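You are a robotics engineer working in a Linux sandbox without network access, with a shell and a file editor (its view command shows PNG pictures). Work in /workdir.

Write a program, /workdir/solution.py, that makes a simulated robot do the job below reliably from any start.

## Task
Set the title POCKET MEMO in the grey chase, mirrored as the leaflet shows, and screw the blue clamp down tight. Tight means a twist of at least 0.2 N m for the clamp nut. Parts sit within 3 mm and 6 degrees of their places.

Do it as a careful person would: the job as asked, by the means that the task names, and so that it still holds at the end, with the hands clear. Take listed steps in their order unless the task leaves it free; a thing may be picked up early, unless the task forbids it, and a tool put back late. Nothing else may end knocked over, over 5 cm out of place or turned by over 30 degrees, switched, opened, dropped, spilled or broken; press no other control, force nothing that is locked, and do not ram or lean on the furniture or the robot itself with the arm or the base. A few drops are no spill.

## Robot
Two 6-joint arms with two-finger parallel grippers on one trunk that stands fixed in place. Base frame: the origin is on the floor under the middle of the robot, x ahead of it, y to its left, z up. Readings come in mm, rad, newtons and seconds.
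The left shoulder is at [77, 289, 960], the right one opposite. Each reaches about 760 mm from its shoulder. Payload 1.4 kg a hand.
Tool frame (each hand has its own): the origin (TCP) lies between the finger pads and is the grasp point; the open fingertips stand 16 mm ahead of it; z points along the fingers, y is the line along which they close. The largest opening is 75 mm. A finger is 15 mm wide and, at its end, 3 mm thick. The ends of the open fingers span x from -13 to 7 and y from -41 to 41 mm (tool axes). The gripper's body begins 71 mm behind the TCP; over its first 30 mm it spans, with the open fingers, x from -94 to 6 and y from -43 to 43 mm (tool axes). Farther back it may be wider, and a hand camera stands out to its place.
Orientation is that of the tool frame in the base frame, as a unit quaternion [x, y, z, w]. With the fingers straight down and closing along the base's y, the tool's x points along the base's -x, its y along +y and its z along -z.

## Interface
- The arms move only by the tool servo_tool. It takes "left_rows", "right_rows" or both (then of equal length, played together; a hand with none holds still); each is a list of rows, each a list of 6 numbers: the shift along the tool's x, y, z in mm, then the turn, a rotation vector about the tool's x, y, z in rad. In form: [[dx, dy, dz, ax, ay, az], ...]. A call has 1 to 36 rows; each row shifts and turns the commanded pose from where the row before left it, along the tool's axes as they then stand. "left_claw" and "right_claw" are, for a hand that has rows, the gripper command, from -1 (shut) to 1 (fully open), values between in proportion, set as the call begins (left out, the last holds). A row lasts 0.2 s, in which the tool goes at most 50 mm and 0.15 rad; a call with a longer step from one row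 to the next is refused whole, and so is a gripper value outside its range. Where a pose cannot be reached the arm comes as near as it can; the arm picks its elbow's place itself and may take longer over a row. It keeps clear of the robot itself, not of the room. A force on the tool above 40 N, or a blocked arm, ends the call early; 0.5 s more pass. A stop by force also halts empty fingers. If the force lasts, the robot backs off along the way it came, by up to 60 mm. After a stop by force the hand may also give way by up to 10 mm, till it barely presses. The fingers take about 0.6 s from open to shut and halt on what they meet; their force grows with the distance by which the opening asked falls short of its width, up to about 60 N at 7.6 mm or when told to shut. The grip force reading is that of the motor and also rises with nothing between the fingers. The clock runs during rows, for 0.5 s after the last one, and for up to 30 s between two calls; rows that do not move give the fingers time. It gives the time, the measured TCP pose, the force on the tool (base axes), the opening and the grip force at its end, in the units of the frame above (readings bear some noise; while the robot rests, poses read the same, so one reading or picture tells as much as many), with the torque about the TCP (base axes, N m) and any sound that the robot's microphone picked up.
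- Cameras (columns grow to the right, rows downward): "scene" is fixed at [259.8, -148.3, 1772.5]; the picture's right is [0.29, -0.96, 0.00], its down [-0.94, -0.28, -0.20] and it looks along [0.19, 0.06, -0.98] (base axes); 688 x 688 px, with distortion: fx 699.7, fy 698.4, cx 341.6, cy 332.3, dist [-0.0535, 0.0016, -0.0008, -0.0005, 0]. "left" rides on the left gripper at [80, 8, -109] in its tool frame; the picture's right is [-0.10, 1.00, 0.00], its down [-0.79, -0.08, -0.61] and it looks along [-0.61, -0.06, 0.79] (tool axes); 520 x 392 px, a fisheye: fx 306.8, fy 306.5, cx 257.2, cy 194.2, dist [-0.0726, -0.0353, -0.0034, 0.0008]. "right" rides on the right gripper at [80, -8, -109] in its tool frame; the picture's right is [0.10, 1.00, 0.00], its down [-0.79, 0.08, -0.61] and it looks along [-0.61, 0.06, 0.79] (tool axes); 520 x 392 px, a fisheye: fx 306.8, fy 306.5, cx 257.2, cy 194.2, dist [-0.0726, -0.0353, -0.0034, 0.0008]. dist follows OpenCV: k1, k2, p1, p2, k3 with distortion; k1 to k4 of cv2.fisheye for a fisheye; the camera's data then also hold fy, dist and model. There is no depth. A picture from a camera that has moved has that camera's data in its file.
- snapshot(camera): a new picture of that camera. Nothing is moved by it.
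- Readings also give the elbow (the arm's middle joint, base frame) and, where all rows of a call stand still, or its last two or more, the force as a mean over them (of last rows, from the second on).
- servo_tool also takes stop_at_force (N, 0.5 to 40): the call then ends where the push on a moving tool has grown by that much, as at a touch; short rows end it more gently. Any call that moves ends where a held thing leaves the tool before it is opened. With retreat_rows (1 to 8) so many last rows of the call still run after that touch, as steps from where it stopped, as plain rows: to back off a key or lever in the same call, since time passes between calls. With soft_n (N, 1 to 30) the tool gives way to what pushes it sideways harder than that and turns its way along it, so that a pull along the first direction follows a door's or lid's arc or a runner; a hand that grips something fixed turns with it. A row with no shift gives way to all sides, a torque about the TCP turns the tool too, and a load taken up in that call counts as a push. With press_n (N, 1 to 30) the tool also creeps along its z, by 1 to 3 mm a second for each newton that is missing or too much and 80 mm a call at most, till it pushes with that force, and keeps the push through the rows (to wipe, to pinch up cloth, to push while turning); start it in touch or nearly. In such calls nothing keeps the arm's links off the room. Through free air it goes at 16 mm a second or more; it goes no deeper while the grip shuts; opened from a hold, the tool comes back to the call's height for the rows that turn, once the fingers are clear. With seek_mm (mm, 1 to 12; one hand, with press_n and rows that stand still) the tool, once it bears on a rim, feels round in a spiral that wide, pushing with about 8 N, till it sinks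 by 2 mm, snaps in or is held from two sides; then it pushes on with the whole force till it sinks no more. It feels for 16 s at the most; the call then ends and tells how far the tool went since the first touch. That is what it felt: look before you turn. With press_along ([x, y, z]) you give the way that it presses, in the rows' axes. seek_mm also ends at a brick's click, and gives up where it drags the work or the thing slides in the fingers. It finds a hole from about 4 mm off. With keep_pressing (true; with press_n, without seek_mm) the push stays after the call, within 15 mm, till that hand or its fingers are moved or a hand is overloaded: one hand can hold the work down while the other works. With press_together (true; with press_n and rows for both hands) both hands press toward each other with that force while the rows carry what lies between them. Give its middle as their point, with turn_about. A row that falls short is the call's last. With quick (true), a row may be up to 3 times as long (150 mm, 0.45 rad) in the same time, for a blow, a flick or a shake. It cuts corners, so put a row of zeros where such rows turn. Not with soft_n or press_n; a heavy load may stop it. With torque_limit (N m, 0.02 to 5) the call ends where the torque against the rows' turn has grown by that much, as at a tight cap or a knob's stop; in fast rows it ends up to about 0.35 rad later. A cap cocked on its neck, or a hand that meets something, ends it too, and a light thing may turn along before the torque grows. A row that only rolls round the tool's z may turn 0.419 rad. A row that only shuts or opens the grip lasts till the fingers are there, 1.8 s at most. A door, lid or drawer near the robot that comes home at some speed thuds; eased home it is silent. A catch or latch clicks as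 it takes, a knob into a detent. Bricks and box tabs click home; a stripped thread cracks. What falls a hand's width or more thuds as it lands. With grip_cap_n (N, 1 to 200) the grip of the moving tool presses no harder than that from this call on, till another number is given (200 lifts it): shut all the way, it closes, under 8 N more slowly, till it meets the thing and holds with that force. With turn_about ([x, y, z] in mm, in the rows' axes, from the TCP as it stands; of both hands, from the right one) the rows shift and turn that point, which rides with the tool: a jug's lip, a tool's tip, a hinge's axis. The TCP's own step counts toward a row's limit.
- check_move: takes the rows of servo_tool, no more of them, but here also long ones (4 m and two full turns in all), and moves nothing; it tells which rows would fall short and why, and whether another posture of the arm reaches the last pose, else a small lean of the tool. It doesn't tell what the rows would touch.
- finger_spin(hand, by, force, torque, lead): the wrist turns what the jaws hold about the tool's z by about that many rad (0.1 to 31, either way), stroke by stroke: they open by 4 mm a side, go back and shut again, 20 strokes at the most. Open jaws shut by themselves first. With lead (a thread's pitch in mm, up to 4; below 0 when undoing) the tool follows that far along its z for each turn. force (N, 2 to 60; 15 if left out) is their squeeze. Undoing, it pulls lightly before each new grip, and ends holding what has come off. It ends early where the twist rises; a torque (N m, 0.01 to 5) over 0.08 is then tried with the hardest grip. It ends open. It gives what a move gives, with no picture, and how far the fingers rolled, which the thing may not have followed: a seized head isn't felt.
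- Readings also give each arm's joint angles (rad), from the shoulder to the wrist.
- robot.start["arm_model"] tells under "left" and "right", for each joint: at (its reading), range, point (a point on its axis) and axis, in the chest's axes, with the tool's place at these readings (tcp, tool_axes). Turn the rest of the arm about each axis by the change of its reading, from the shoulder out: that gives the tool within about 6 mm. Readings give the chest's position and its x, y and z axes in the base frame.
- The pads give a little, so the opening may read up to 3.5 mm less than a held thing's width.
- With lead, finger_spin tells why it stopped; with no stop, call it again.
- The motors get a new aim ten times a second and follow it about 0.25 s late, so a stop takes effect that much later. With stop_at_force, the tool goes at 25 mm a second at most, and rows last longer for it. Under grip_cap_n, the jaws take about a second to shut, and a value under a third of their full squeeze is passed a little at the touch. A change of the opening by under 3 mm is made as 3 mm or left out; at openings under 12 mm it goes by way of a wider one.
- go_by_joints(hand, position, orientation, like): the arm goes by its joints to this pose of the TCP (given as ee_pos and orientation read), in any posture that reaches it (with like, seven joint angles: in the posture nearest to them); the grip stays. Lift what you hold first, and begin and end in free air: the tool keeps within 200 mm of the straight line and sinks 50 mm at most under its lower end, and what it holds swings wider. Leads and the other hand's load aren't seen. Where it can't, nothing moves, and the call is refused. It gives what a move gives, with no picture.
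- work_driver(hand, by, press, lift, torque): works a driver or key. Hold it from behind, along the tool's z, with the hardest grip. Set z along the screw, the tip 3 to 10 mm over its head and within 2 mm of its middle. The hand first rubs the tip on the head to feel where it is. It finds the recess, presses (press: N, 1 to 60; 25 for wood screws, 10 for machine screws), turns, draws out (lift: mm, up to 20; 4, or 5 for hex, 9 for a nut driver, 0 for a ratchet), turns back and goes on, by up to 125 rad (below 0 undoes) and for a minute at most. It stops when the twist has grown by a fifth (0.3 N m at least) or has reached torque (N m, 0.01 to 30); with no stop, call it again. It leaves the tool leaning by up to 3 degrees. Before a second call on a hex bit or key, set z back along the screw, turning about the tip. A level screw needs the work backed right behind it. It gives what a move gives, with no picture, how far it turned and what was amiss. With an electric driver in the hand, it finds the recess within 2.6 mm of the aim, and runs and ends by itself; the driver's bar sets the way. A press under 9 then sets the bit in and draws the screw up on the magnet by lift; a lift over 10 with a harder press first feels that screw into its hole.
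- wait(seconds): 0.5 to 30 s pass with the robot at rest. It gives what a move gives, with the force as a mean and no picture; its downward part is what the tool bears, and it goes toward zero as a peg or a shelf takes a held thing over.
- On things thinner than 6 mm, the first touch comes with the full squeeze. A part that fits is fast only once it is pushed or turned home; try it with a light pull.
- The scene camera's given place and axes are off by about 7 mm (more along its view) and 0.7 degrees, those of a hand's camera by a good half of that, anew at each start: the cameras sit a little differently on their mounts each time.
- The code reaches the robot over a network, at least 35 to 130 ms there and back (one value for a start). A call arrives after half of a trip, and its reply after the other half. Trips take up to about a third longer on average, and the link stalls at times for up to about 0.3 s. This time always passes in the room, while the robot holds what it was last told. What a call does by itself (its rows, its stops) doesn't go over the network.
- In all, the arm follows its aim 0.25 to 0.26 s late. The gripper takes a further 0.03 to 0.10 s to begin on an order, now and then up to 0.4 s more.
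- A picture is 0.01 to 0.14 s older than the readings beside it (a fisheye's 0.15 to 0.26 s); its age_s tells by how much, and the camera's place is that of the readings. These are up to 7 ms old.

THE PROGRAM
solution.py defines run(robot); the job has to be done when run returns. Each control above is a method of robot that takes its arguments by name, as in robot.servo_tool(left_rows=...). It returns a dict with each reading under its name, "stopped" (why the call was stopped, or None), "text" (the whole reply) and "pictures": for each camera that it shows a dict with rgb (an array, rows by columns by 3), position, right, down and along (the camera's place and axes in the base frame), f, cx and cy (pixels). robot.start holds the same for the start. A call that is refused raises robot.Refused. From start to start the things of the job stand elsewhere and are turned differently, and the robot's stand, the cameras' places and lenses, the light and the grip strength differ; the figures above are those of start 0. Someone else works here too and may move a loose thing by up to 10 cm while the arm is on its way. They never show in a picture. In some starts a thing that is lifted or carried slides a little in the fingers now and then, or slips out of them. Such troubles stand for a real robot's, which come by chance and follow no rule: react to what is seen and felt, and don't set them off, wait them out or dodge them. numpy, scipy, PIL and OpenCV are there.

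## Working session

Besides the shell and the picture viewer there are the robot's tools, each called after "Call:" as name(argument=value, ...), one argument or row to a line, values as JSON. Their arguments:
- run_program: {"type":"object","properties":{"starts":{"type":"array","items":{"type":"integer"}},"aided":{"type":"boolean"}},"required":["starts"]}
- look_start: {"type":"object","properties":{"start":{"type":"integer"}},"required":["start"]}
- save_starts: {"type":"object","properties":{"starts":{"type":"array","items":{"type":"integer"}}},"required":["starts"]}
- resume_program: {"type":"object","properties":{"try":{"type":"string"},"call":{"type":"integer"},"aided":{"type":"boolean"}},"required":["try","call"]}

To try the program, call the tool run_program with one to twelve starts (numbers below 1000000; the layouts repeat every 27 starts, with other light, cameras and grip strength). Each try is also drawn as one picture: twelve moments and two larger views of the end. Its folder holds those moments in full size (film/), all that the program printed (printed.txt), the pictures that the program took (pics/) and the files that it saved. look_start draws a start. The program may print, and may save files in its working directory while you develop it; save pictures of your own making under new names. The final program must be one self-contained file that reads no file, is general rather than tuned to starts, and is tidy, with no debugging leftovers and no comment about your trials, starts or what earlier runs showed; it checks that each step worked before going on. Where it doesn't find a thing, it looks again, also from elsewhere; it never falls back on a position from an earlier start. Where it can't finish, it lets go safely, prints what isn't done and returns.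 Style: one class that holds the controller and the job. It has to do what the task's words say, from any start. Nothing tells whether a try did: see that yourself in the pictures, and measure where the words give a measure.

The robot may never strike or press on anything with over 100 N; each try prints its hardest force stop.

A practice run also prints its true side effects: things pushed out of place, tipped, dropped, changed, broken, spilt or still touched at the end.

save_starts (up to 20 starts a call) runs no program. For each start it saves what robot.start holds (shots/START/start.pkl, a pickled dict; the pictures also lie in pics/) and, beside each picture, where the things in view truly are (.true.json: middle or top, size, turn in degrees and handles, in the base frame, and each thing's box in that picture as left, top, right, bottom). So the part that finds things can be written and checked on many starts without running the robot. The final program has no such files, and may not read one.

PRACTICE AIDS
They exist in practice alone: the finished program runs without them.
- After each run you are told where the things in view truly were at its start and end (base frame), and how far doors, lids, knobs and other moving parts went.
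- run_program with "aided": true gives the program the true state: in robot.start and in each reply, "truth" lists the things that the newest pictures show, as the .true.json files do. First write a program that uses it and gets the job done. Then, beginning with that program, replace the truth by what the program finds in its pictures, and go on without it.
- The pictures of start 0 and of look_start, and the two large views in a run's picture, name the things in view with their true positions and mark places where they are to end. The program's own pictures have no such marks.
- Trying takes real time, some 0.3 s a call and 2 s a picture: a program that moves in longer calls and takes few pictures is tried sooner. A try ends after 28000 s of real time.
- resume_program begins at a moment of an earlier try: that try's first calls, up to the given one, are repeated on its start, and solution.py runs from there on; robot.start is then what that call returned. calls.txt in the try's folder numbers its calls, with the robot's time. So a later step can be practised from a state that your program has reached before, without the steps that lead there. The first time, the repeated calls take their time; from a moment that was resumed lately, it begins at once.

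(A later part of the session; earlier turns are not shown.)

```bash
cd /workdir/dev; cat p5.py | sed -n 1,420p
```

```text
# ---------------------------------------------------------------- the controller and the job

WEIGHT = dict(chase=13.5, clamp=.8, nut=.4, spacer=.2)    # N; a letter weighs as the nut does
HOLES = dict(clamp=np.array([HOLE[0], 0, CLAMP[1, 0, 2]]), nut=-Z * NUT_HEIGHT / 2)
MOUTH = -9.            # where a block's leading face comes down: beside the outer rail, short of the middle one
THREAD = 6.            # how far the nut has to run down
LIGHT_GRIP, TIGHT = 10, .36    # N, N m; the torque allows for the friction that is read with it
OUTER_LOOKS = ((-8, 570, 860, 25, 0), (-8, 520, 860, 15, 0), (-8, 450, 860, 5, 0), (-8, 380, 880, -5, 0),
               (-8, 270, 880, -10, 0), (0, 400, 860, 0, -85))    # swing, reach, height, pitch and roll
INNER_LOOKS = ((40, 270, 880, -10, 0), (38, 380, 880, -5, 0), (35, 450, 860, 5, 0), (32, 520, 860, 15, 0),
               (27, 570, 860, 25, 0), (20, 480, 850, 0, 85))
ATTEMPTS = 30
PARK, DRAWN_IN = (-25, 300, 900, 0, 0), (0, 330, 900, 0, 0)


def posture(hand, swing, out, height, pitch, roll):
    """The joints for a tool this far out, with swing and roll counted inward, in degrees."""
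    swing, roll = -SIDE[hand] * radians([swing, roll])
    place = SHOULDER[hand] + about(Z, swing) @ (out, 0, 0)
    return inverse(hand, frame(tool_axes(swing + roll, radians(pitch)), [*place[:2], height]))


def eased(count):
    return (1 - np.cos(pi * np.arange(1, count + 1) / count)) / 2


def ramped(rows):
    """Shares of a way that takes so many rows at full speed, with a start and an end at less."""
    count = int(rows) + 3
    speeds = np.minimum(np.minimum(np.arange(1, count + 1), np.arange(count, 0, -1)), 3)
    return np.cumsum(speeds) / speeds.sum()


def paced(hand, waypoints, pace):
    """Joints for each row of a smooth move through the waypoints, at up to pace mm a row."""
    fine = np.vstack([np.linspace(a, b, 20, endpoint=False) for a, b in zip(waypoints, waypoints[1:])] + [waypoints[-1]])
    steps = between(forward(hand, fine[:-1]), forward(hand, fine[1:]))
    rows = np.r_[0, np.cumsum(np.maximum(norm(steps[:, :3], axis=1) / pace, norm(steps[:, 3:], axis=1) / .0031 / pace))]
    return np.stack([np.interp(ramped(rows[-1]) * rows[-1], rows, joint) for joint in fine.T], 1)


def sits(thing, seat):
    """Whether a part is in this seat; the nut may still be high on its thread."""
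    misses = between(seat, thing.pose @ twins(thing))
    height = THREAD + 2 if thing.kind == 'nut' else 2.5
    return ((norm(misses[:, :2], axis=1) < 3) & (abs(misses[:, 2]) < height) & (norm(misses[:, 3:], axis=1) < .15)).any()


def require(condition, trouble):
    if not condition:
        raise RuntimeError(trouble)


class Typesetter:
    """Drives the two soft arms by what their cameras see, and does the job with them."""

    def __init__(self, robot):
        self.robot = robot
        self.arms = [Record(hand=hand, errors=0 * ERRORS, learnt=0 * ERRORS, doubt=ERRORS, green=None, q=None,
                            play=0 * PLAY, leads=np.outer([-1, 1], FRICTION + PLAY), load=0., held=None) for hand in SIDE]
        self.things, self.phantoms, self.vain_grips, self.surveys = [], [], [], 0
        self.chase = self.ground = self.setter = self.last_held = None
        self.stud = STUD
        model_chase([])
        self.note(robot.start)
        for arm in self.arms:
            arm.command, arm.parked = arm.q, False
            arm.mount = arm.given = inv(forward(arm.hand, arm.q)) @ self.camera_pose(robot.start['pictures'][arm.hand])

    # ------------------------------------------------------------ moving

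    def note(self, reply):
        for arm in self.arms:
            R = Rotation.from_quat(reply[arm.hand + '_orientation']).as_matrix()
            q = inverse(arm.hand, frame(R, reply[arm.hand + '_ee_pos']))
            if arm.q is not None:
                arm.play = np.clip(arm.play + q - arm.q, -PLAY, PLAY)
            arm.q, arm.opening = q, reply[arm.hand + '_grip_width']

    def call(self, name, **arguments):
        reply = getattr(self.robot, name)(**arguments)
        self.note(reply)
        return reply

    def tool(self, arm):
        return true_tool(arm.hand, arm.q - arm.play, arm.errors)

    def anchor(self, arm):
        """Gives the arm its command outright, as the sum of many rows drifts."""
        pose = forward(arm.hand, arm.command)
        with suppress(self.robot.Refused):
            self.call('go_by_joints', hand=arm.hand, position=pose[:3, 3].tolist(),
                      orientation=Rotation.from_matrix(pose[:3, :3]).as_quat().tolist())

    def resync(self):
        """Makes the commanded poses known again after a stop, by sending the arms to where they are."""
        for arm in sorted(self.arms, key=lambda arm: arm.load):
            arm.load *= arm.opening > 3
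            arm.command = np.clip(arm.q + self.sag(arm, arm.q) * arm.load, LOWEST, HIGHEST)
            self.anchor(arm)

    def sag(self, arm, q):
        """How far each newton in the hand pulls the joints off their command."""
        return jacobian(arm.hand, q)[2] / STIFFNESS

    def commands(self, arm, path, loads=None):
        """The commands that draw the joints along the path against their friction and the load."""
        path = np.vstack([arm.q - arm.play, path])
        loads = np.r_[arm.load, np.full(len(path) - 1, arm.load) if loads is None else loads]
        sags = [self.sag(arm, q) * load if load else 0 for q, load in zip(path, loads)]
        lead, commands = np.clip((arm.command - path[0] - sags[0]) / drag(path[0]), *arm.leads), []
        for i, q in enumerate(path):
            ahead = path[i:] - path[max(i - 1, 0)]
            way = ahead[(abs(ahead) > 1.2e-3).argmax(0), range(6)]
            lead = np.where(abs(way) > 1.2e-3, np.where(way > 0, arm.leads[1], arm.leads[0]), lead)
            commands.append(q + lead * drag(q) + sags[i])
        arm.load = loads[-1]
        return np.clip(commands + LAG * np.diff(path, axis=0, append=path[-1:]), LOWEST, HIGHEST)

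    def play(self, plans, opening=None, **manner):
        """Runs the arms' commands together, a row each; a row that is too long is split."""
        count = max(len(commands) for _, commands in plans)
        table = np.stack([np.vstack([arm.command, commands] + [commands[-1]] * (count - len(commands)))
                          for arm, commands in plans], 1)
        while True:
            poses = np.stack([forward(arm.hand, table[:, i]) for i, (arm, _) in enumerate(plans)], 1)
            rows = between(np.eye(4), inv(poses[:-1]) @ poses[1:])
            long = np.flatnonzero(((norm(rows[..., :3], axis=2) > 49) | (norm(rows[..., 3:], axis=2) > .148)).any(1))
            if not len(long):
                break
            table = np.insert(table, long + 1, (table[long] + table[long + 1]) / 2, 0)
        for start in range(0, len(rows), 36):
            orders = {arm.hand + '_rows': rows[start:start + 36, i].tolist() for i, (arm, _) in enumerate(plans)}
            if opening is not None:
                orders.update({arm.hand + '_claw': min(opening / 37.5 - 1, 1) for arm, _ in plans})
            reply = self.call('servo_tool', **orders, **manner)
            for i, (arm, _) in enumerate(plans):
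                arm.command = table[min(start + 36, len(rows)), i]
            astray = any(abs(arm.command - arm.q).max() > .3 + arm.load / 40 for arm, _ in plans)
            if reply['stopped'] or astray or 'out of reach' in reply['text']:
                self.resync()
                require('torque_limit' in manner and reply['stopped'], reply['stopped'] or 'an arm has not followed its way')
                break
        return reply

    def set_fingers(self, arm, opening, force=200):
        self.play([(arm, [arm.command] * (1 if force == 200 else 4))], opening, grip_cap_n=force)

    def glide(self, arm, *goals, pace=9., early=1, free=True):
        """Moves the tool in straight lines, or with all but the height made good early."""
        before, poses = arm.q, []
        for start, goal in zip((self.tool(arm),) + goals, goals):
            step = between(start, goal)
            shares = eased(int(max(norm(step[:3]) / pace, norm(step[3:]) / .07)) + 2)[:, None]
            poses += list(nudged(start, (1 - (1 - shares) ** [early, early, 1, early, early, early]) * step))
        path = solve(arm, np.array(poses))
        require(leeway(path[-1]) > min(leeway(before), 0) - .03, 'a place is out of reach')
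        self.play([(arm, self.commands(arm, np.vstack([path, path[-1]])))])
        if free and arm.load < 1:
            self.learn_leads(arm, arm.q - before, path[-1] - path[len(path) // 2])

    def learn_leads(self, arm, moved, late):
        """Notes how far the joints that have slid through free air trail their commands."""
        trail = (arm.command - arm.q + arm.play - self.sag(arm, arm.q) * arm.load) / drag(arm.q) * np.sign(moved)
        for joint in np.flatnonzero((abs(moved) > FRICTION) & (moved * late > 0)):
            cell = int(moved[joint] > 0), joint
            lead = np.clip(trail[joint], -.5 * FRICTION[joint], 2.5 * FRICTION[joint]) * np.sign(moved[joint])
            arm.leads[cell] += .4 * (lead - arm.leads[cell])

    def press(self, arm, point, force):
        """Pushes for a moment at a point of what the arm holds, without turning it."""
        wrench = np.r_[force, np.cross(point - self.tool(arm)[:3, 3], force)]
        give = wrench @ jacobian(arm.hand, arm.q) / STIFFNESS
        self.play([(arm, arm.command + np.outer([.25, .5, .75, 1, 1, 1, .5, 0], give))])

    def lift(self, arm, height, **manner):
        self.glide(arm, shifted(self.tool(arm), height * Z), **manner)

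    def weigh(self, arm, load):
        """Takes a load up or lets it down, staying in place."""
        loads = np.linspace(arm.load, load, int(abs(load - arm.load) / 2.5) + 2)[1:]
        self.play([(arm, self.commands(arm, np.tile(arm.q - arm.play, (len(loads), 1)), loads))])

    def route(self, arm, goal):
        """Waypoints to the goal's joints, drawn in and up as far as the things between require."""
        ends = np.array([arm.q - arm.play, goal])
        drawn = np.where([1, 0, 0, 0, 0, 1], ends, posture(arm.hand, *DRAWN_IN))
        if self.ground is None:
            return ends
        heights, points = self.heights(arm.held), hand_points(arm.opening + 10, 0)
        if arm.held:
            points = np.vstack([points, carry(arm.carried, SHAPES[arm.held.kind].points)])
        for share in (0, .2, .4, .7, 1):
            waypoints = np.vstack([ends[0], ends + share * (drawn - ends), ends[1]])
            path = paced(arm.hand, waypoints, 10)
            poses = true_tool(arm.hand, path, arm.errors)
            away = np.minimum(*(norm(between(poses[end], poses) * (1, 1, 1, 90, 90, 90), axis=1) for end in (0, -1)))
            rooms = room(heights, shifted(poses, -np.minimum(away / 3, 12)[:, None] * Z), points)
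            if (rooms >= np.clip(away / 8 - 1, 0, 3.5)).all() and clearance(path).min() > min(clearance(ends).min(), 20) - 5:
                break
        return waypoints

    def swing(self, goals, opening=None):
        """Sends arms to new joints at speed."""
        self.play([(arm, self.commands(arm, paced(arm.hand, self.route(arm, q), 40))) for arm, q in goals], opening)
        for arm, _ in goals:
            arm.parked = False

    def park(self, arms):
        arms = [arm for arm in arms if not arm.parked]
        if arms:
            self.swing([(arm, posture(arm.hand, *PARK)) for arm in arms])
        for arm in arms:
            arm.parked = True

    def travel(self, arm, goal, opening=None):
        self.park([other for other in self.arms if other is not arm])
        q = solve(arm, goal)
        require(leeway(q) > -.03, 'a place is out of reach')
        self.swing([(arm, q)], opening)
        self.anchor(arm)

    # ------------------------------------------------------------ seeing

    @staticmethod
    def camera_pose(picture):
        axes = np.array([picture['right'], picture['down'], picture['along']]).T
        return frame(Rotation.from_matrix(axes).as_matrix(), picture['position'])

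    def rest(self):
        """Waits until the arms stand still, as a picture is older than the readings."""
        for _ in range(5):
            before = [self.tool(arm) for arm in self.arms]
            self.call('wait', seconds=.5)
            if max(norm(between(pose, self.tool(arm))[:3]) for pose, arm in zip(before, self.arms)) < 1:
                break

    def snap(self, arm):
        picture = self.robot.snapshot(camera=arm.hand)['pictures'][arm.hand]
        view = Record(arm=arm, rgb=picture['rgb'], tone=toned(picture['rgb']), field=None, ground=None, slack=0 * SLACK,
                      focal=np.array([picture['f'], picture['fy']]), centre=np.array([picture['cx'], picture['cy']]),
                      dist=picture['dist'], q=inverse(arm.hand, self.camera_pose(picture) @ inv(arm.given)) - arm.play)
        self.develop(view)
        return view

    @staticmethod
    def develop(view):
        aim(view)
        view.tool = view.pose @ inv(view.arm.mount)
        view.free = free_pixels(view, view.tool, view.arm.opening, 3)

    def look(self, arm):
        self.rest()
        view = self.snap(arm)
        view.ground = self.ground
        return view

    def heights(self, without=None):
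        return relief(self.ground, [thing for thing in self.things if thing is not without])

    def survey(self):
        """Looks over the whole table with both hands, each time from other places, and finds all anew."""
        views, change = [], np.array([5, -22, 0, 0, 8]) * (0, 1, .5, 1.5)[self.surveys % 4]
        self.surveys += 1
        self.park(self.arms if self.ground else [])
        near = self.inspect() if self.last_held and self.setter else []
        for looks in zip(OUTER_LOOKS + INNER_LOOKS, INNER_LOOKS + OUTER_LOOKS):
            self.swing([(arm, posture(arm.hand, *(look + change))) for arm, look in zip(self.arms, looks)], 75)
            self.rest()
            views += [self.snap(arm) for arm in self.arms]
        for arm in self.arms:
            own = [view for view in views if view.arm is arm]
            if arm.mount is arm.given:
                mount = fit_mount(own, arm.given)
                require(mount is not None, "the fingers can't be made out")
                arm.mount = mount
            for view in own:
                self.develop(view)
            arm.green = table_hue(own)
        letters = calibrate(views, TABLE + np.array([0, BOARD] + [FLOOR] * bool(self.seated())))
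        if self.ground is None:
            require(len(letters) > 3, 'too few letters are in sight')
            for arm in self.arms:
                arm.learnt, arm.doubt = arm.errors.copy(), ERRORS / 30
        self.find_all(views, near)

    def inspect(self):
        """Near views of the chase, in which a part that has got lost there would show."""
        views = []
        for along, roll in ((-35, 0), (-15, .8), (-15, -.8)):
            tool = levelled(self.chase.pose) @ frame(tool_axes(pi + roll), (along, 0, 70))
            if leeway(solve(self.setter, tool)) > .03:
                self.travel(self.setter, tool, 75)
                views.append(self.look(self.setter))
        self.park(self.arms)
        return views

    def find_all(self, views, near):
        hues, odd, seen = overview(views)
        seated, known = self.seated(), [thing for thing in self.things[1:] if thing.known and thing.seat is None]
        boards, chase = find_boards(views, hues), find_chase(views, hues, 14 if seated else 0)
        if self.chase:
            again = search(in_sight(views, self.chase.pose[:3, 3], 4), 'chase', self.chase.pose, level_shifts(8, (-1.5, 0)), radians(4))
            chase = chase if chase and chase.score > again.score + .1 else again
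        require(chase and chase.score > (.18 if self.chase else .25), 'the chase is not in sight')
        self.chase = part(chase)
        self.things = [self.chase] + seated
        self.move_seated()
        self.ground = chart(hues, seen, boards, self.things)
        if not any(thing.kind == 'clamp' for thing in seated):
            clamp = find_clamp(views, hues, self.ground, [thing.pose[:2, 3] for thing in known if thing.kind == 'clamp'])
            self.things += [part(clamp)] if clamp and clamp.score > .25 else []
            self.ground = chart(hues, seen, boards, self.things)
        for view in views:
            view.ground = self.ground
        fits = find_pieces(views, odd, self.ground, self.things)
        for thing in (thing for thing in known if thing.kind != 'clamp'):
            fit = search(in_sight(views, thing.pose[:3, 3], 5), thing.kind, thing.pose, level_shifts(4), 0, self.things)
            fits.append(Record(kind=fit.kind, pose=fit.pose, nick=thing.nick, score=2 * fit.score))
        if near and self.last_held.kind not in HANDLES:
            for view in near:
                fit = search([view], 'chase', self.chase.pose, sidelong_shifts(view, self.chase.pose[:3, 3], 6), radians(2))
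                view.pose = self.chase.pose @ inv(fit.pose) @ view.pose
                for thing in self.things[1:]:
                    hide(view, thing)
            fits += find_strays(near, self.last_held.kind, self.ground, self.things)
        self.things = take_stock(fits, self.things, self.phantoms)

    def seated(self):
        return [thing for thing in self.things if thing.seat is not None]

    def move_seated(self):
        for thing in self.seated():
            thing.pose = self.chase.pose @ thing.seat

    def note_seat(self, thing):
        pose = inv(self.chase.pose) @ thing.pose
        thing.seat = frame(p=pose[:3, 3])
        if thing.kind == 'clamp':
            self.stud = np.r_[carry(pose, HOLE)[:2], STUD[2]]
        model_chase(self.seated())

    def track(self, view, thing, reach=7, turn=radians(10), least=.36):
        """Finds a part again in a near view, about where it should be."""
        guess, others = thing.pose, around([other for other in self.things if other is not thing and other.seat is None], thing.pose)
        if not leans(guess) and thing.seat is None:
            levels = np.zeros(1) if thing is self.chase else levels_near(self.ground, guess[:3, 3])
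            settled = rested(thing.kind, levelled(guess), TABLE + levels)
            guess = settled if abs(settled[2, 3] - guess[2, 3]) < 5 else guess
        fit = search([view], thing.kind, guess, sidelong_shifts(view, guess[:3, 3], reach), turn * (thing.kind != 'nut'), others)
        found = fit.score > (.22 if thing is self.chase else least) and fit.count > min(.25 * len(SHAPES[thing.kind].points), 60)
        if thing.kind in GLYPHS and facing(view, fit.pose, Z * TYPE_HEIGHT / 2, Z) > 1.1:
            scores = read_face([view], fit.pose)[0]
            own = scores[list(GLYPHS).index(thing.kind), 0]
            if scores.max() > max(own + .1, .7):
                named = name_block([view], fit, others)
                thing.kind, thing.pose, thing.known = named.kind, named.pose, True
                require(False, f'a block turns out to be {thing.kind}')
            found |= own > .7
        thing.known = found
        self.phantoms += [] if found else [(thing.kind, thing.pose)]
        require(found, f'the {thing.kind} is not where it was')
        thing.pose = fit.pose
        if thing is self.chase:
            self.move_seated()
        return fit

    def check_grip(self, view):
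        """Sees how the part sits between the fingers."""
        arm, thing, axes = view.arm, view.arm.held, view.tool[:3, :3]
        require(abs(arm.opening - arm.width + 1.3) < 3, f'the {thing.kind} has slipped out of the fingers')
        spread = np.kron(np.eye(2), axes) @ np.diag([1, .4, 1.5, *radians([.5, 2, .5])])
        guess = view.tool @ arm.carried
        shifts = grid(span(4, 1), span(1, 1), span(7, 1)).reshape(-1, 3)
        turns = span(radians(24), radians(4))
        support, count = sweep([view], thing.kind, guess, turns, shifts @ axes.T, axis=axes[:, 1])
        merit = support / (count + 10) - .002 * (shifts ** 2 @ (2, 1, .5)) - .5 * turns[:, None] ** 2
        turn, shift = np.unravel_index(merit.argmax(), merit.shape)
        fit = refine([view], thing.kind, nudged(guess, np.r_[axes @ shifts[shift], turns[turn] * axes[:, 1]]), spread)
        if fit.score > .35:
            arm.carried = inv(view.tool) @ fit.pose
        thing.pose = view.tool @ arm.carried
        return fit

    # ------------------------------------------------------------ taking and putting

    def take(self, grip, thing):
        """Comes down on a part, correcting by sight, and shuts the fingers on it."""
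        arm, planned, seen = grip.arm, thing.pose, thing.pose
        self.vain_grips.append(grip.tool)
        self.travel(arm, shifted(grip.tool, HOVER * Z), grip.opening)
        down, tolerance = False, np.array([3, 4.5, 2.2] if thing.kind == 'clamp' else [2, 3, 2.2])
        for attempt in range(7):
            view = self.look(arm)
            thing.pose = seen
            self.track(view, thing, *((6, radians(10), .28) if attempt else (10,)))
            seen, change = seen if down else thing.pose, between(planned, thing.pose) * (1, 1, 1, 0, 0, 1)
            goal = nudged(planned, change) @ inv(planned) @ grip.tool
            miss = between(view.tool, goal)
            if down and (abs(miss[:3] @ goal[:3, :3]) < tolerance).all() and abs(miss[5]) < .06:
                break
            if down:
                tolerance += (.5, .5, .2)
                self.lift(arm, 28 + miss[2])
            down = down or attempt > 1 or (norm(miss[:2]) < 6 and abs(miss[5]) < .15)
            self.glide(arm, goal if down else shifted(goal, HOVER * Z), early=3)
        else:
            require(False, f"the hand doesn't get to the {thing.kind}")
        arm.carried = inv(view.tool) @ goal @ grip.carried
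        arm.carried[1, 3] = grip.carried[1, 3]
        arm.carried[:3, :3] = grip.carried[:3, :3]
        self.last_held, thing.known = thing, False
        self.set_fingers(arm, 0)
        require(abs(arm.opening - grip.width + 1.3) < (5.5 if thing.kind == 'block' else 3.3),
                f'the fingers have missed the {thing.kind}')
        arm.held, arm.grip, arm.width = thing, grip, arm.opening + 1.3
        self.vain_grips.pop()
```

```bash
cd /workdir/dev; cat p5.py | sed -n 420,790p
```

```text
    def holds(self, thing, heights):
        """Both arms' grips on a part, the best first; one like those that have failed costs more."""
        holds = [grip for arm in self.arms for grip in grips(arm, thing, heights)]
        for grip in holds:
            grip.cost += 4 * sum(norm(between(tool, grip.tool) * (1, 1, 1, 60, 60, 60)) < 20 for tool in self.vain_grips)
        return sorted(holds, key=lambda grip: grip.cost)

    def pick(self, grip, thing):
        self.take(grip, thing)
        grip.arm.load = WEIGHT.get(thing.kind, WEIGHT['nut'])
        self.lift(grip.arm, HOVER)
        self.check_grip(self.look(grip.arm))

    def release(self, arm, gap=11):
        """Opens the fingers a little and draws the hand up."""
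        self.weigh(arm, 0)
        arm.held.pose, arm.held = self.tool(arm) @ arm.carried, None
        self.set_fingers(arm, arm.width + gap)
        self.lift(arm, HOVER)

    def put(self, arm, tool):
        """Sets what the arm holds down on the table."""
        thing = arm.held
        self.travel(arm, shifted(tool, HOVER * Z))
        self.check_grip(self.look(arm))
        for depth in (1, 3):
            self.glide(arm, shifted(tool, (TABLE - depth - extent(thing.kind, tool @ arm.carried)[0]) * Z), free=False)
            if extent(thing.kind, self.tool(arm) @ arm.carried)[0] < TABLE + 2:
                break
        self.leave(arm, 9, radians(20))

    def leave(self, arm, reach, turn):
        """Lets go of what stands on the table, and sees where it has come to rest."""
        thing = arm.held
        self.release(arm)
        thing.pose = rested(thing.kind, levelled(thing.pose), [TABLE])
        self.track(self.look(arm), thing, reach, turn)

    def spots(self, thing, heights, keep_out=False):
        near = SHOULDER[self.setter.hand][:2] + (280, -100 * SIDE[self.setter.hand])
        return free_spots(thing.kind, self.ground, heights, covered([self.chase], 12) | keep_out, near)

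    def stage(self, thing, keep_out=False):
        """Brings a part nearer to standing upright, in the open, and turned as the setter needs it."""
        heights, best = self.heights(thing), None
        spots = self.spots(thing, heights, keep_out)
        for grip in self.holds(thing, heights):
            if best and grip.cost > best.total - 1.5:
                break
            place = set_down(grip, thing, spots, heights, self.setter)
            if place and (not best or grip.cost + place.cost < best.total):
                best = Record(grip=grip, place=place, total=grip.cost + place.cost)
        self.phantoms += [] if best else [(thing.kind, thing.pose)]
        require(best, f'no hand gets at the {thing.kind}')
        self.pick(best.grip, thing)
        self.put_aside(best.grip.arm, best.place.tool, keep_out)

    def put_aside(self, arm, fallback, keep_out=False):
        heights, arm.grip.carried = self.heights(arm.held), arm.carried
        place = set_down(arm.grip, arm.held, self.spots(arm.held, heights, keep_out), heights, self.setter)
        self.put(arm, place.tool if place else fallback)

    # ------------------------------------------------------------ the chase

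    def site_chase(self):
        """Brings the chase to where one arm reaches all of it well."""
        for _ in range(12):
            self.setter = min(self.arms, key=lambda arm: awkwardness(arm, self.chase.pose))
            if awkwardness(self.setter, self.chase.pose) < 2.5 + self.surveys / 2 + 8 * bool(self.seated()):
                return
            heights, pieces = self.heights(self.chase), [thing for thing in self.things[1:] if thing.seat is None]
            holds = self.holds(self.chase, heights)
            way = haul(holds, self.chase, sites(self.arms, self.ground, pieces), heights)
            if not way and self.seated():
                return
            way = way or tug(holds, self.chase, self.ground, pieces)
            require(way, "the chase can't be brought within reach")
            self.setter = min(self.arms, key=lambda arm: awkwardness(arm, way.end))
            if way.blockers:
                self.stage(way.blockers[0], footprint(way.end, CHASE[0], 22))
            else:
                self.move_chase(way)
        require(False, "the chase doesn't come to its place")

    def hoist(self, arm, tool):
        """Raises the chase until the tool is at this pose, and learns its weight by the arm's sag."""
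        for _ in range(3):
            self.glide(arm, tool, pace=6)
            lack = tool[2, 3] - self.tool(arm)[2, 3]
            arm.load += lack / (self.sag(arm, arm.q) ** 2 @ STIFFNESS)
            require(7 < arm.load < 22, "the chase doesn't come up")
            if lack < 4:
                break

    def move_chase(self, way):
        """Carries the chase, or draws it over the table with half of its weight in the hand."""
        arm, tools = way.grip.arm, shifted(way.tools, way.lift * Z)
        self.take(way.grip, self.chase)
        self.weigh(arm, WEIGHT['chase'] * (1 if way.lift else .5))
        if way.lift:
            self.hoist(arm, tools[0])
        self.play([(arm, self.commands(arm, paced(arm.hand, np.vstack([arm.q - arm.play, solve(arm, tools[1:])]), 18 if way.lift else 6)))])
        self.glide(arm, way.tools[-1], pace=5)
        self.leave(arm, 14, radians(7))

    # ------------------------------------------------------------ setting

    def fetch(self, kind):
        """Gets a part of this kind into the setter's hand, held for setting."""
        for _ in range(9):
            fitting = [thing for thing in self.things if thing.kind == kind and thing.seat is None]
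            if not fitting and kind in GLYPHS:
                unread = [thing for thing in self.things if thing.kind == 'block']
                require(unread, f'no {kind} is in sight')
                self.identify(unread[0])
                continue
            require(fitting, f'no {kind} is in sight')
            options = [(thing, *setting_grips(self.setter, thing, thing.pose[None], self.heights(thing))) for thing in fitting]
            thing, (tool,), (cost,) = min(options, key=lambda option: self.bother(option[0], option[2][0]))
            if kind == 'O' and thing.pose[2, 2] > .9 and not thing.nick and self.find_nick(thing):
                continue
            if cost > 2.2:
                self.stage(thing)
                continue
            width, carried = setting_width(kind), inv(setting_grip(kind))
            thing.pose = tool @ carried
            self.pick(Record(arm=self.setter, tool=tool, opening=width + 16, width=width, carried=carried, pitch=0), thing)
            return thing
        require(False, f"the {kind} doesn't come to hand")

    def bother(self, thing, cost):
        """How much work a part is likely to make; one that lies on the chase has to go anyway."""
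        far = min(norm(thing.pose[:2, 3] - place[:2]) for place in SHOULDER.values())
        return min(cost, 3) + 2 * (abs(thing.pose[2, 2]) < .7) + far / 400 - 9 * over(self.chase, thing.pose[:3, 3])

    def peek(self, point, yaws):
        """A near view of a point, looking along one of the yaws as nearly as an arm can; None if none gets there."""
        yaw, turn, pitch, height = grid(yaws, span(1.6, .2), radians(np.arange(0, 41, 10)), [35, 50]).reshape(-1, 4).T
        R = tool_axes(yaw + turn, pitch)
        tools = frame(R, point + R @ (-15, 0, 0) + height[:, None] * Z)
        rooms = room(self.heights(), shifted(tools, -8 * Z), hand_points(75, 75))
        costs = [unease(leeway(solve(arm, tools)), rooms) + 2 * turn ** 2 + 3 * (pitch - .4) ** 2 + height / 50 for arm in self.arms]
        arm, best = np.unravel_index(np.argmin(costs), np.shape(costs))
        if not np.isfinite(costs[arm][best]):
            return None
        self.travel(self.arms[arm], tools[best], 75)
        return self.look(self.arms[arm])

    def identify(self, thing):
        """Reads the letter on a block that doesn't stand upright, or else turns the block up."""
        letters = [letter for letter in GLYPHS if sum(other.kind == letter for other in self.things) < STOCK[letter]]
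        for _ in range(2):
            face = thing.pose[:3, 2]
            view = self.peek(thing.pose[:3, 3], [heading(-face)])
            if not view:
                break
            named = name_block([view], self.track(view, thing), around(self.things, thing.pose), letters)
            thing.kind, thing.pose = named.kind, named.pose
            if named.kind != 'block':
                return
            if face @ thing.pose[:3, 2] > 0 or abs(face[2]) > .7:
                break
        self.stage(thing)

    def find_nick(self, thing):
        """Tells which way round a standing O is, from the groove in one of its sides."""
        for swerve in (0, .4, -.4):
            view = self.peek(thing.pose[:3, 3], heading(thing.pose[:3, 1]) + swerve + np.array([0, pi]))
            if not view:
                return False
            self.track(view, thing)
            side = np.sign(carry(inv(thing.pose), view.pose[:3, 3])[1])
            thing.nick += side * np.clip((.1 - nick_depth(view, thing.pose, side)) / .1, -1.5, 1.5)
            if abs(thing.nick) >= 1:
                break
        thing.pose, thing.nick = thing.pose @ frame(ROLLS[0 if thing.nick > 0 else 2]), 1
        return True

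    def sight(self, arm):
        """Sees the part in the hand and the chase in one picture, and returns the part's pose in the chase."""
        view = self.look(arm)
        self.check_grip(view)
        hide(view, arm.held)
        self.track(view, self.chase, 5, radians(2))
        return inv(self.chase.pose) @ arm.held.pose

    def steer(self, arm, *places, pace=5, early=1, free=False):
        """Takes the part in the hand through these places in the chase, and tells what it lacks to the last."""
        self.glide(arm, *(self.chase.pose @ frame(p=place) @ inv(arm.carried) for place in places), pace=pace, early=early, free=free)
        return places[-1] - (inv(self.chase.pose) @ self.tool(arm) @ arm.carried)[:3, 3]

    def hover(self, arm, place, tolerance):
        """Brings the part in the hand over a place in the chase."""
        above = np.add(place, 32 * Z)
        tool = self.chase.pose @ frame(p=above) @ inv(arm.carried)
        if norm(between(self.tool(arm), tool)[:3]) > 15:
            self.travel(arm, tool)
        for _ in range(4):
            miss = between(self.sight(arm), frame(p=above))
            if norm(miss[:2]) < tolerance and abs(miss[5]) < .07:
                return
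            self.steer(arm, above, pace=9, free=True)
        require(False, f"the {arm.held.kind} doesn't come over the chase")

    def slide_in(self, arm, home):
        """Lowers a block before its slot's mouth, leans it on the outer rail and slides it home along that."""
        kind, outward = arm.held.kind, np.sign(home[1]) * Y
        mouth = np.array([MOUTH - WIDTH[kind] / 2, home[1], home[2] + 4])
        self.hover(arm, mouth - 4 * outward, 6)
        for lean in (3.5, 5, 2.5):
            require(self.steer(arm, mouth - 4 * outward, pace=7, early=3)[2] > -6, f'the {kind} stands on something')
            lack = self.steer(arm, mouth + lean * outward, mouth + lean * outward + 18 * X, pace=4)[0]
            if lack < 7 or self.sight(arm)[0, 3] > mouth[0] + 8:
                break
            self.steer(arm, mouth - 4 * outward + 25 * Z)
            self.sight(arm)
        else:
            require(False, f"the {kind} doesn't go into its slot")
        self.steer(arm, home + 3 * X + 2 * Z)
        self.press(arm, carry(self.chase.pose, home), 5 * self.chase.pose[:3, 0])
        self.steer(arm, home + X)

    def thread(self, arm):
        """Puts the hole of the held part over the stud; the clamp comes down a little clear of the rows."""
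        hole = HOLES[arm.held.kind]
        wanted = self.stud - hole + 3 * Z - 2 * X * (arm.held.kind == 'clamp')
        for attempt in range(9):
            self.hover(arm, wanted, 6)
            self.steer(arm, wanted, pace=7, early=3, free=True)
            miss = self.sight(arm)[:3, 3] - wanted
            if norm(miss[:2]) < 1.6 + .3 * attempt:
                self.call('servo_tool', **{arm.hand + '_rows': [[0] * 6] * 2}, press_n=4, seek_mm=5)
                self.resync()
                miss = carry(self.sight(arm), hole) - self.stud
                if norm(miss[:2]) < 3 and miss[2] < -2:
                    return
            self.lift(arm, 30)
        require(False, f"the {arm.held.kind} doesn't go over the stud")

    def fill(self, kind, seat):
        """Sets a part in its seat, unless one has come to stand there, and sees that it stays."""
        arm = self.setter
        for thing in self.things[1:]:
            if thing.seat is None and over(self.chase, thing.pose[:3, 3]):
                if thing.kind == kind and sits(thing, self.chase.pose @ seat):
                    return self.note_seat(thing)
                if thing.kind != kind:
                    self.stage(thing)
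        thing = self.fetch(kind)
        if kind in HOLES:
            self.thread(arm)
            self.steer(arm, seat[:3, 3] + (4 if kind == 'nut' else -2) * Z, pace=3)
        else:
            self.slide_in(arm, seat[:3, 3])
        self.release(arm, 8)
        self.confirm(thing, shifted(seat, THREAD * Z * (kind == 'nut')))

    def on_stud(self, rolls, tips):
        """Tool poses about the stud, with the fingertips at these heights in the chase."""
        return on_stud(self.setter, carry(self.chase.pose, self.stud * (1, 1, 0)) + np.multiply.outer(tips, Z), rolls)

    def twist(self, arm, roll, tips, pace):
        """Rolls the hand about the stud and returns the torque that it meets."""
        start = between(self.on_stud(0, 0), self.tool(arm))[[5, 2]]
        shares = np.r_[ramped(abs(roll - start[0]) / pace), 1]
        path = solve(arm, self.on_stud(*(start + np.outer(shares, (roll, tips) - start)).T))
        return self.play([(arm, self.commands(arm, path))], torque_limit=.6)[arm.hand + '_torque'][2]

    def screw_down(self, seat):
        """Runs the nut down in strokes, with a grip so light that it slips at the end, then tightens it."""
        arm, nut = self.setter, next(thing for thing in self.seated() if thing.kind == 'nut')
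        self.travel(arm, shifted(self.on_stud(STROKE_END, KNURL), HOVER * Z), 40)
        self.confirm(nut, nut.seat)
        self.glide(arm, self.on_stud(STROKE_END, KNURL), early=3)
        for stroke in range(24):
            self.anchor(arm)
            self.track(self.look(arm), self.chase, 4, radians(3))
            self.set_fingers(arm, 0, LIGHT_GRIP)
            require(abs(arm.opening - 2 * NUT_RADIUS) < 3, 'the fingers have missed the nut')
            self.twist(arm, -STROKE_END + .5 * (stroke > 7), KNURL - 1.5, .11)
            tight = stroke > 7 and self.tighten(arm)
            self.set_fingers(arm, 40)
            if tight:
                self.lift(arm, HOVER)
                self.confirm(nut, seat)
                return require(nut.seat[2, 3] < seat[2, 3] + 3, 'the nut has stuck on its way down')
            self.twist(arm, STROKE_END, KNURL, .13)
        require(False, "the nut doesn't get tight")

    def tighten(self, arm):
        """Turns the nut a little farther with the full grip, and tells whether it has got tight."""
        self.set_fingers(arm, 0)
        torques = []
        for roll in np.linspace(.42, 0, 7) - STROKE_END:
            torques.append(self.twist(arm, roll, KNURL - 1.5, .04))
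            if min(torques[-2:]) > TIGHT and len(torques) > 1:
                return True
        return False

    def confirm(self, thing, seat):
        """Sees that a part stands in its seat, and notes how."""
        view = self.look(self.setter)
        self.track(view, self.chase, 5, radians(2))
        thing.seat, thing.pose = seat, self.chase.pose @ seat
        try:
            self.track(view, thing, 4, radians(5), .25)
            require(sits(thing, self.chase.pose @ seat), f'the {thing.kind} is not in its seat')
        except RuntimeError:
            thing.seat = None
            raise
        self.note_seat(thing)

    # ------------------------------------------------------------ the job

    def recover(self):
        """Puts down what the hands still hold and draws them up."""
        self.resync()
        for arm in self.arms:
            if arm.held and arm.opening < arm.width - 5:
                arm.held, arm.load = None, 0
            if arm.held is self.chase is not None:
                self.glide(arm, shifted(self.tool(arm), (TABLE + FLOOR - (self.tool(arm) @ arm.carried)[2, 3]) * Z), pace=5)
                self.release(arm)
            if self.tool(arm)[2, 3] < TABLE + 70:
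                if not arm.held:
                    self.set_fingers(arm, arm.opening + 8)
                self.glide(arm, shifted(self.tool(arm), (max(25 - clearance(arm.q), 0), 0, HOVER)), free=False)
            if arm.held:
                self.put_aside(arm, arm.grip.tool)

    def work(self):
        """Does the job; after any trouble it frees the hands, finds all anew and goes on from what is done."""
        order = list(seats())
        for _ in range(ATTEMPTS):
            try:
                self.recover()
                self.survey()
                self.site_chase()
                for kind, seat in order[len(self.seated()):]:
                    self.fill(kind, seat)
                self.screw_down(order[-1][1])
                print('The title is set and the clamp is tight.')
                break
            except Exception as trouble:
                print('Looking again:', trouble)
        else:
            print('Not done:', ', '.join([f'setting the {kind}' for kind, _ in order[len(self.seated()):]] + ['tightening the nut']))
        self.withdraw()

    def withdraw(self):
        """Leaves the hands empty and clear of the work."""
        for _ in range(3):
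            try:
                self.recover()
                return self.park(self.arms)
            except Exception as trouble:
                print('The hands are not clear yet:', trouble)


def run(robot):
    Typesetter(robot).work()
```

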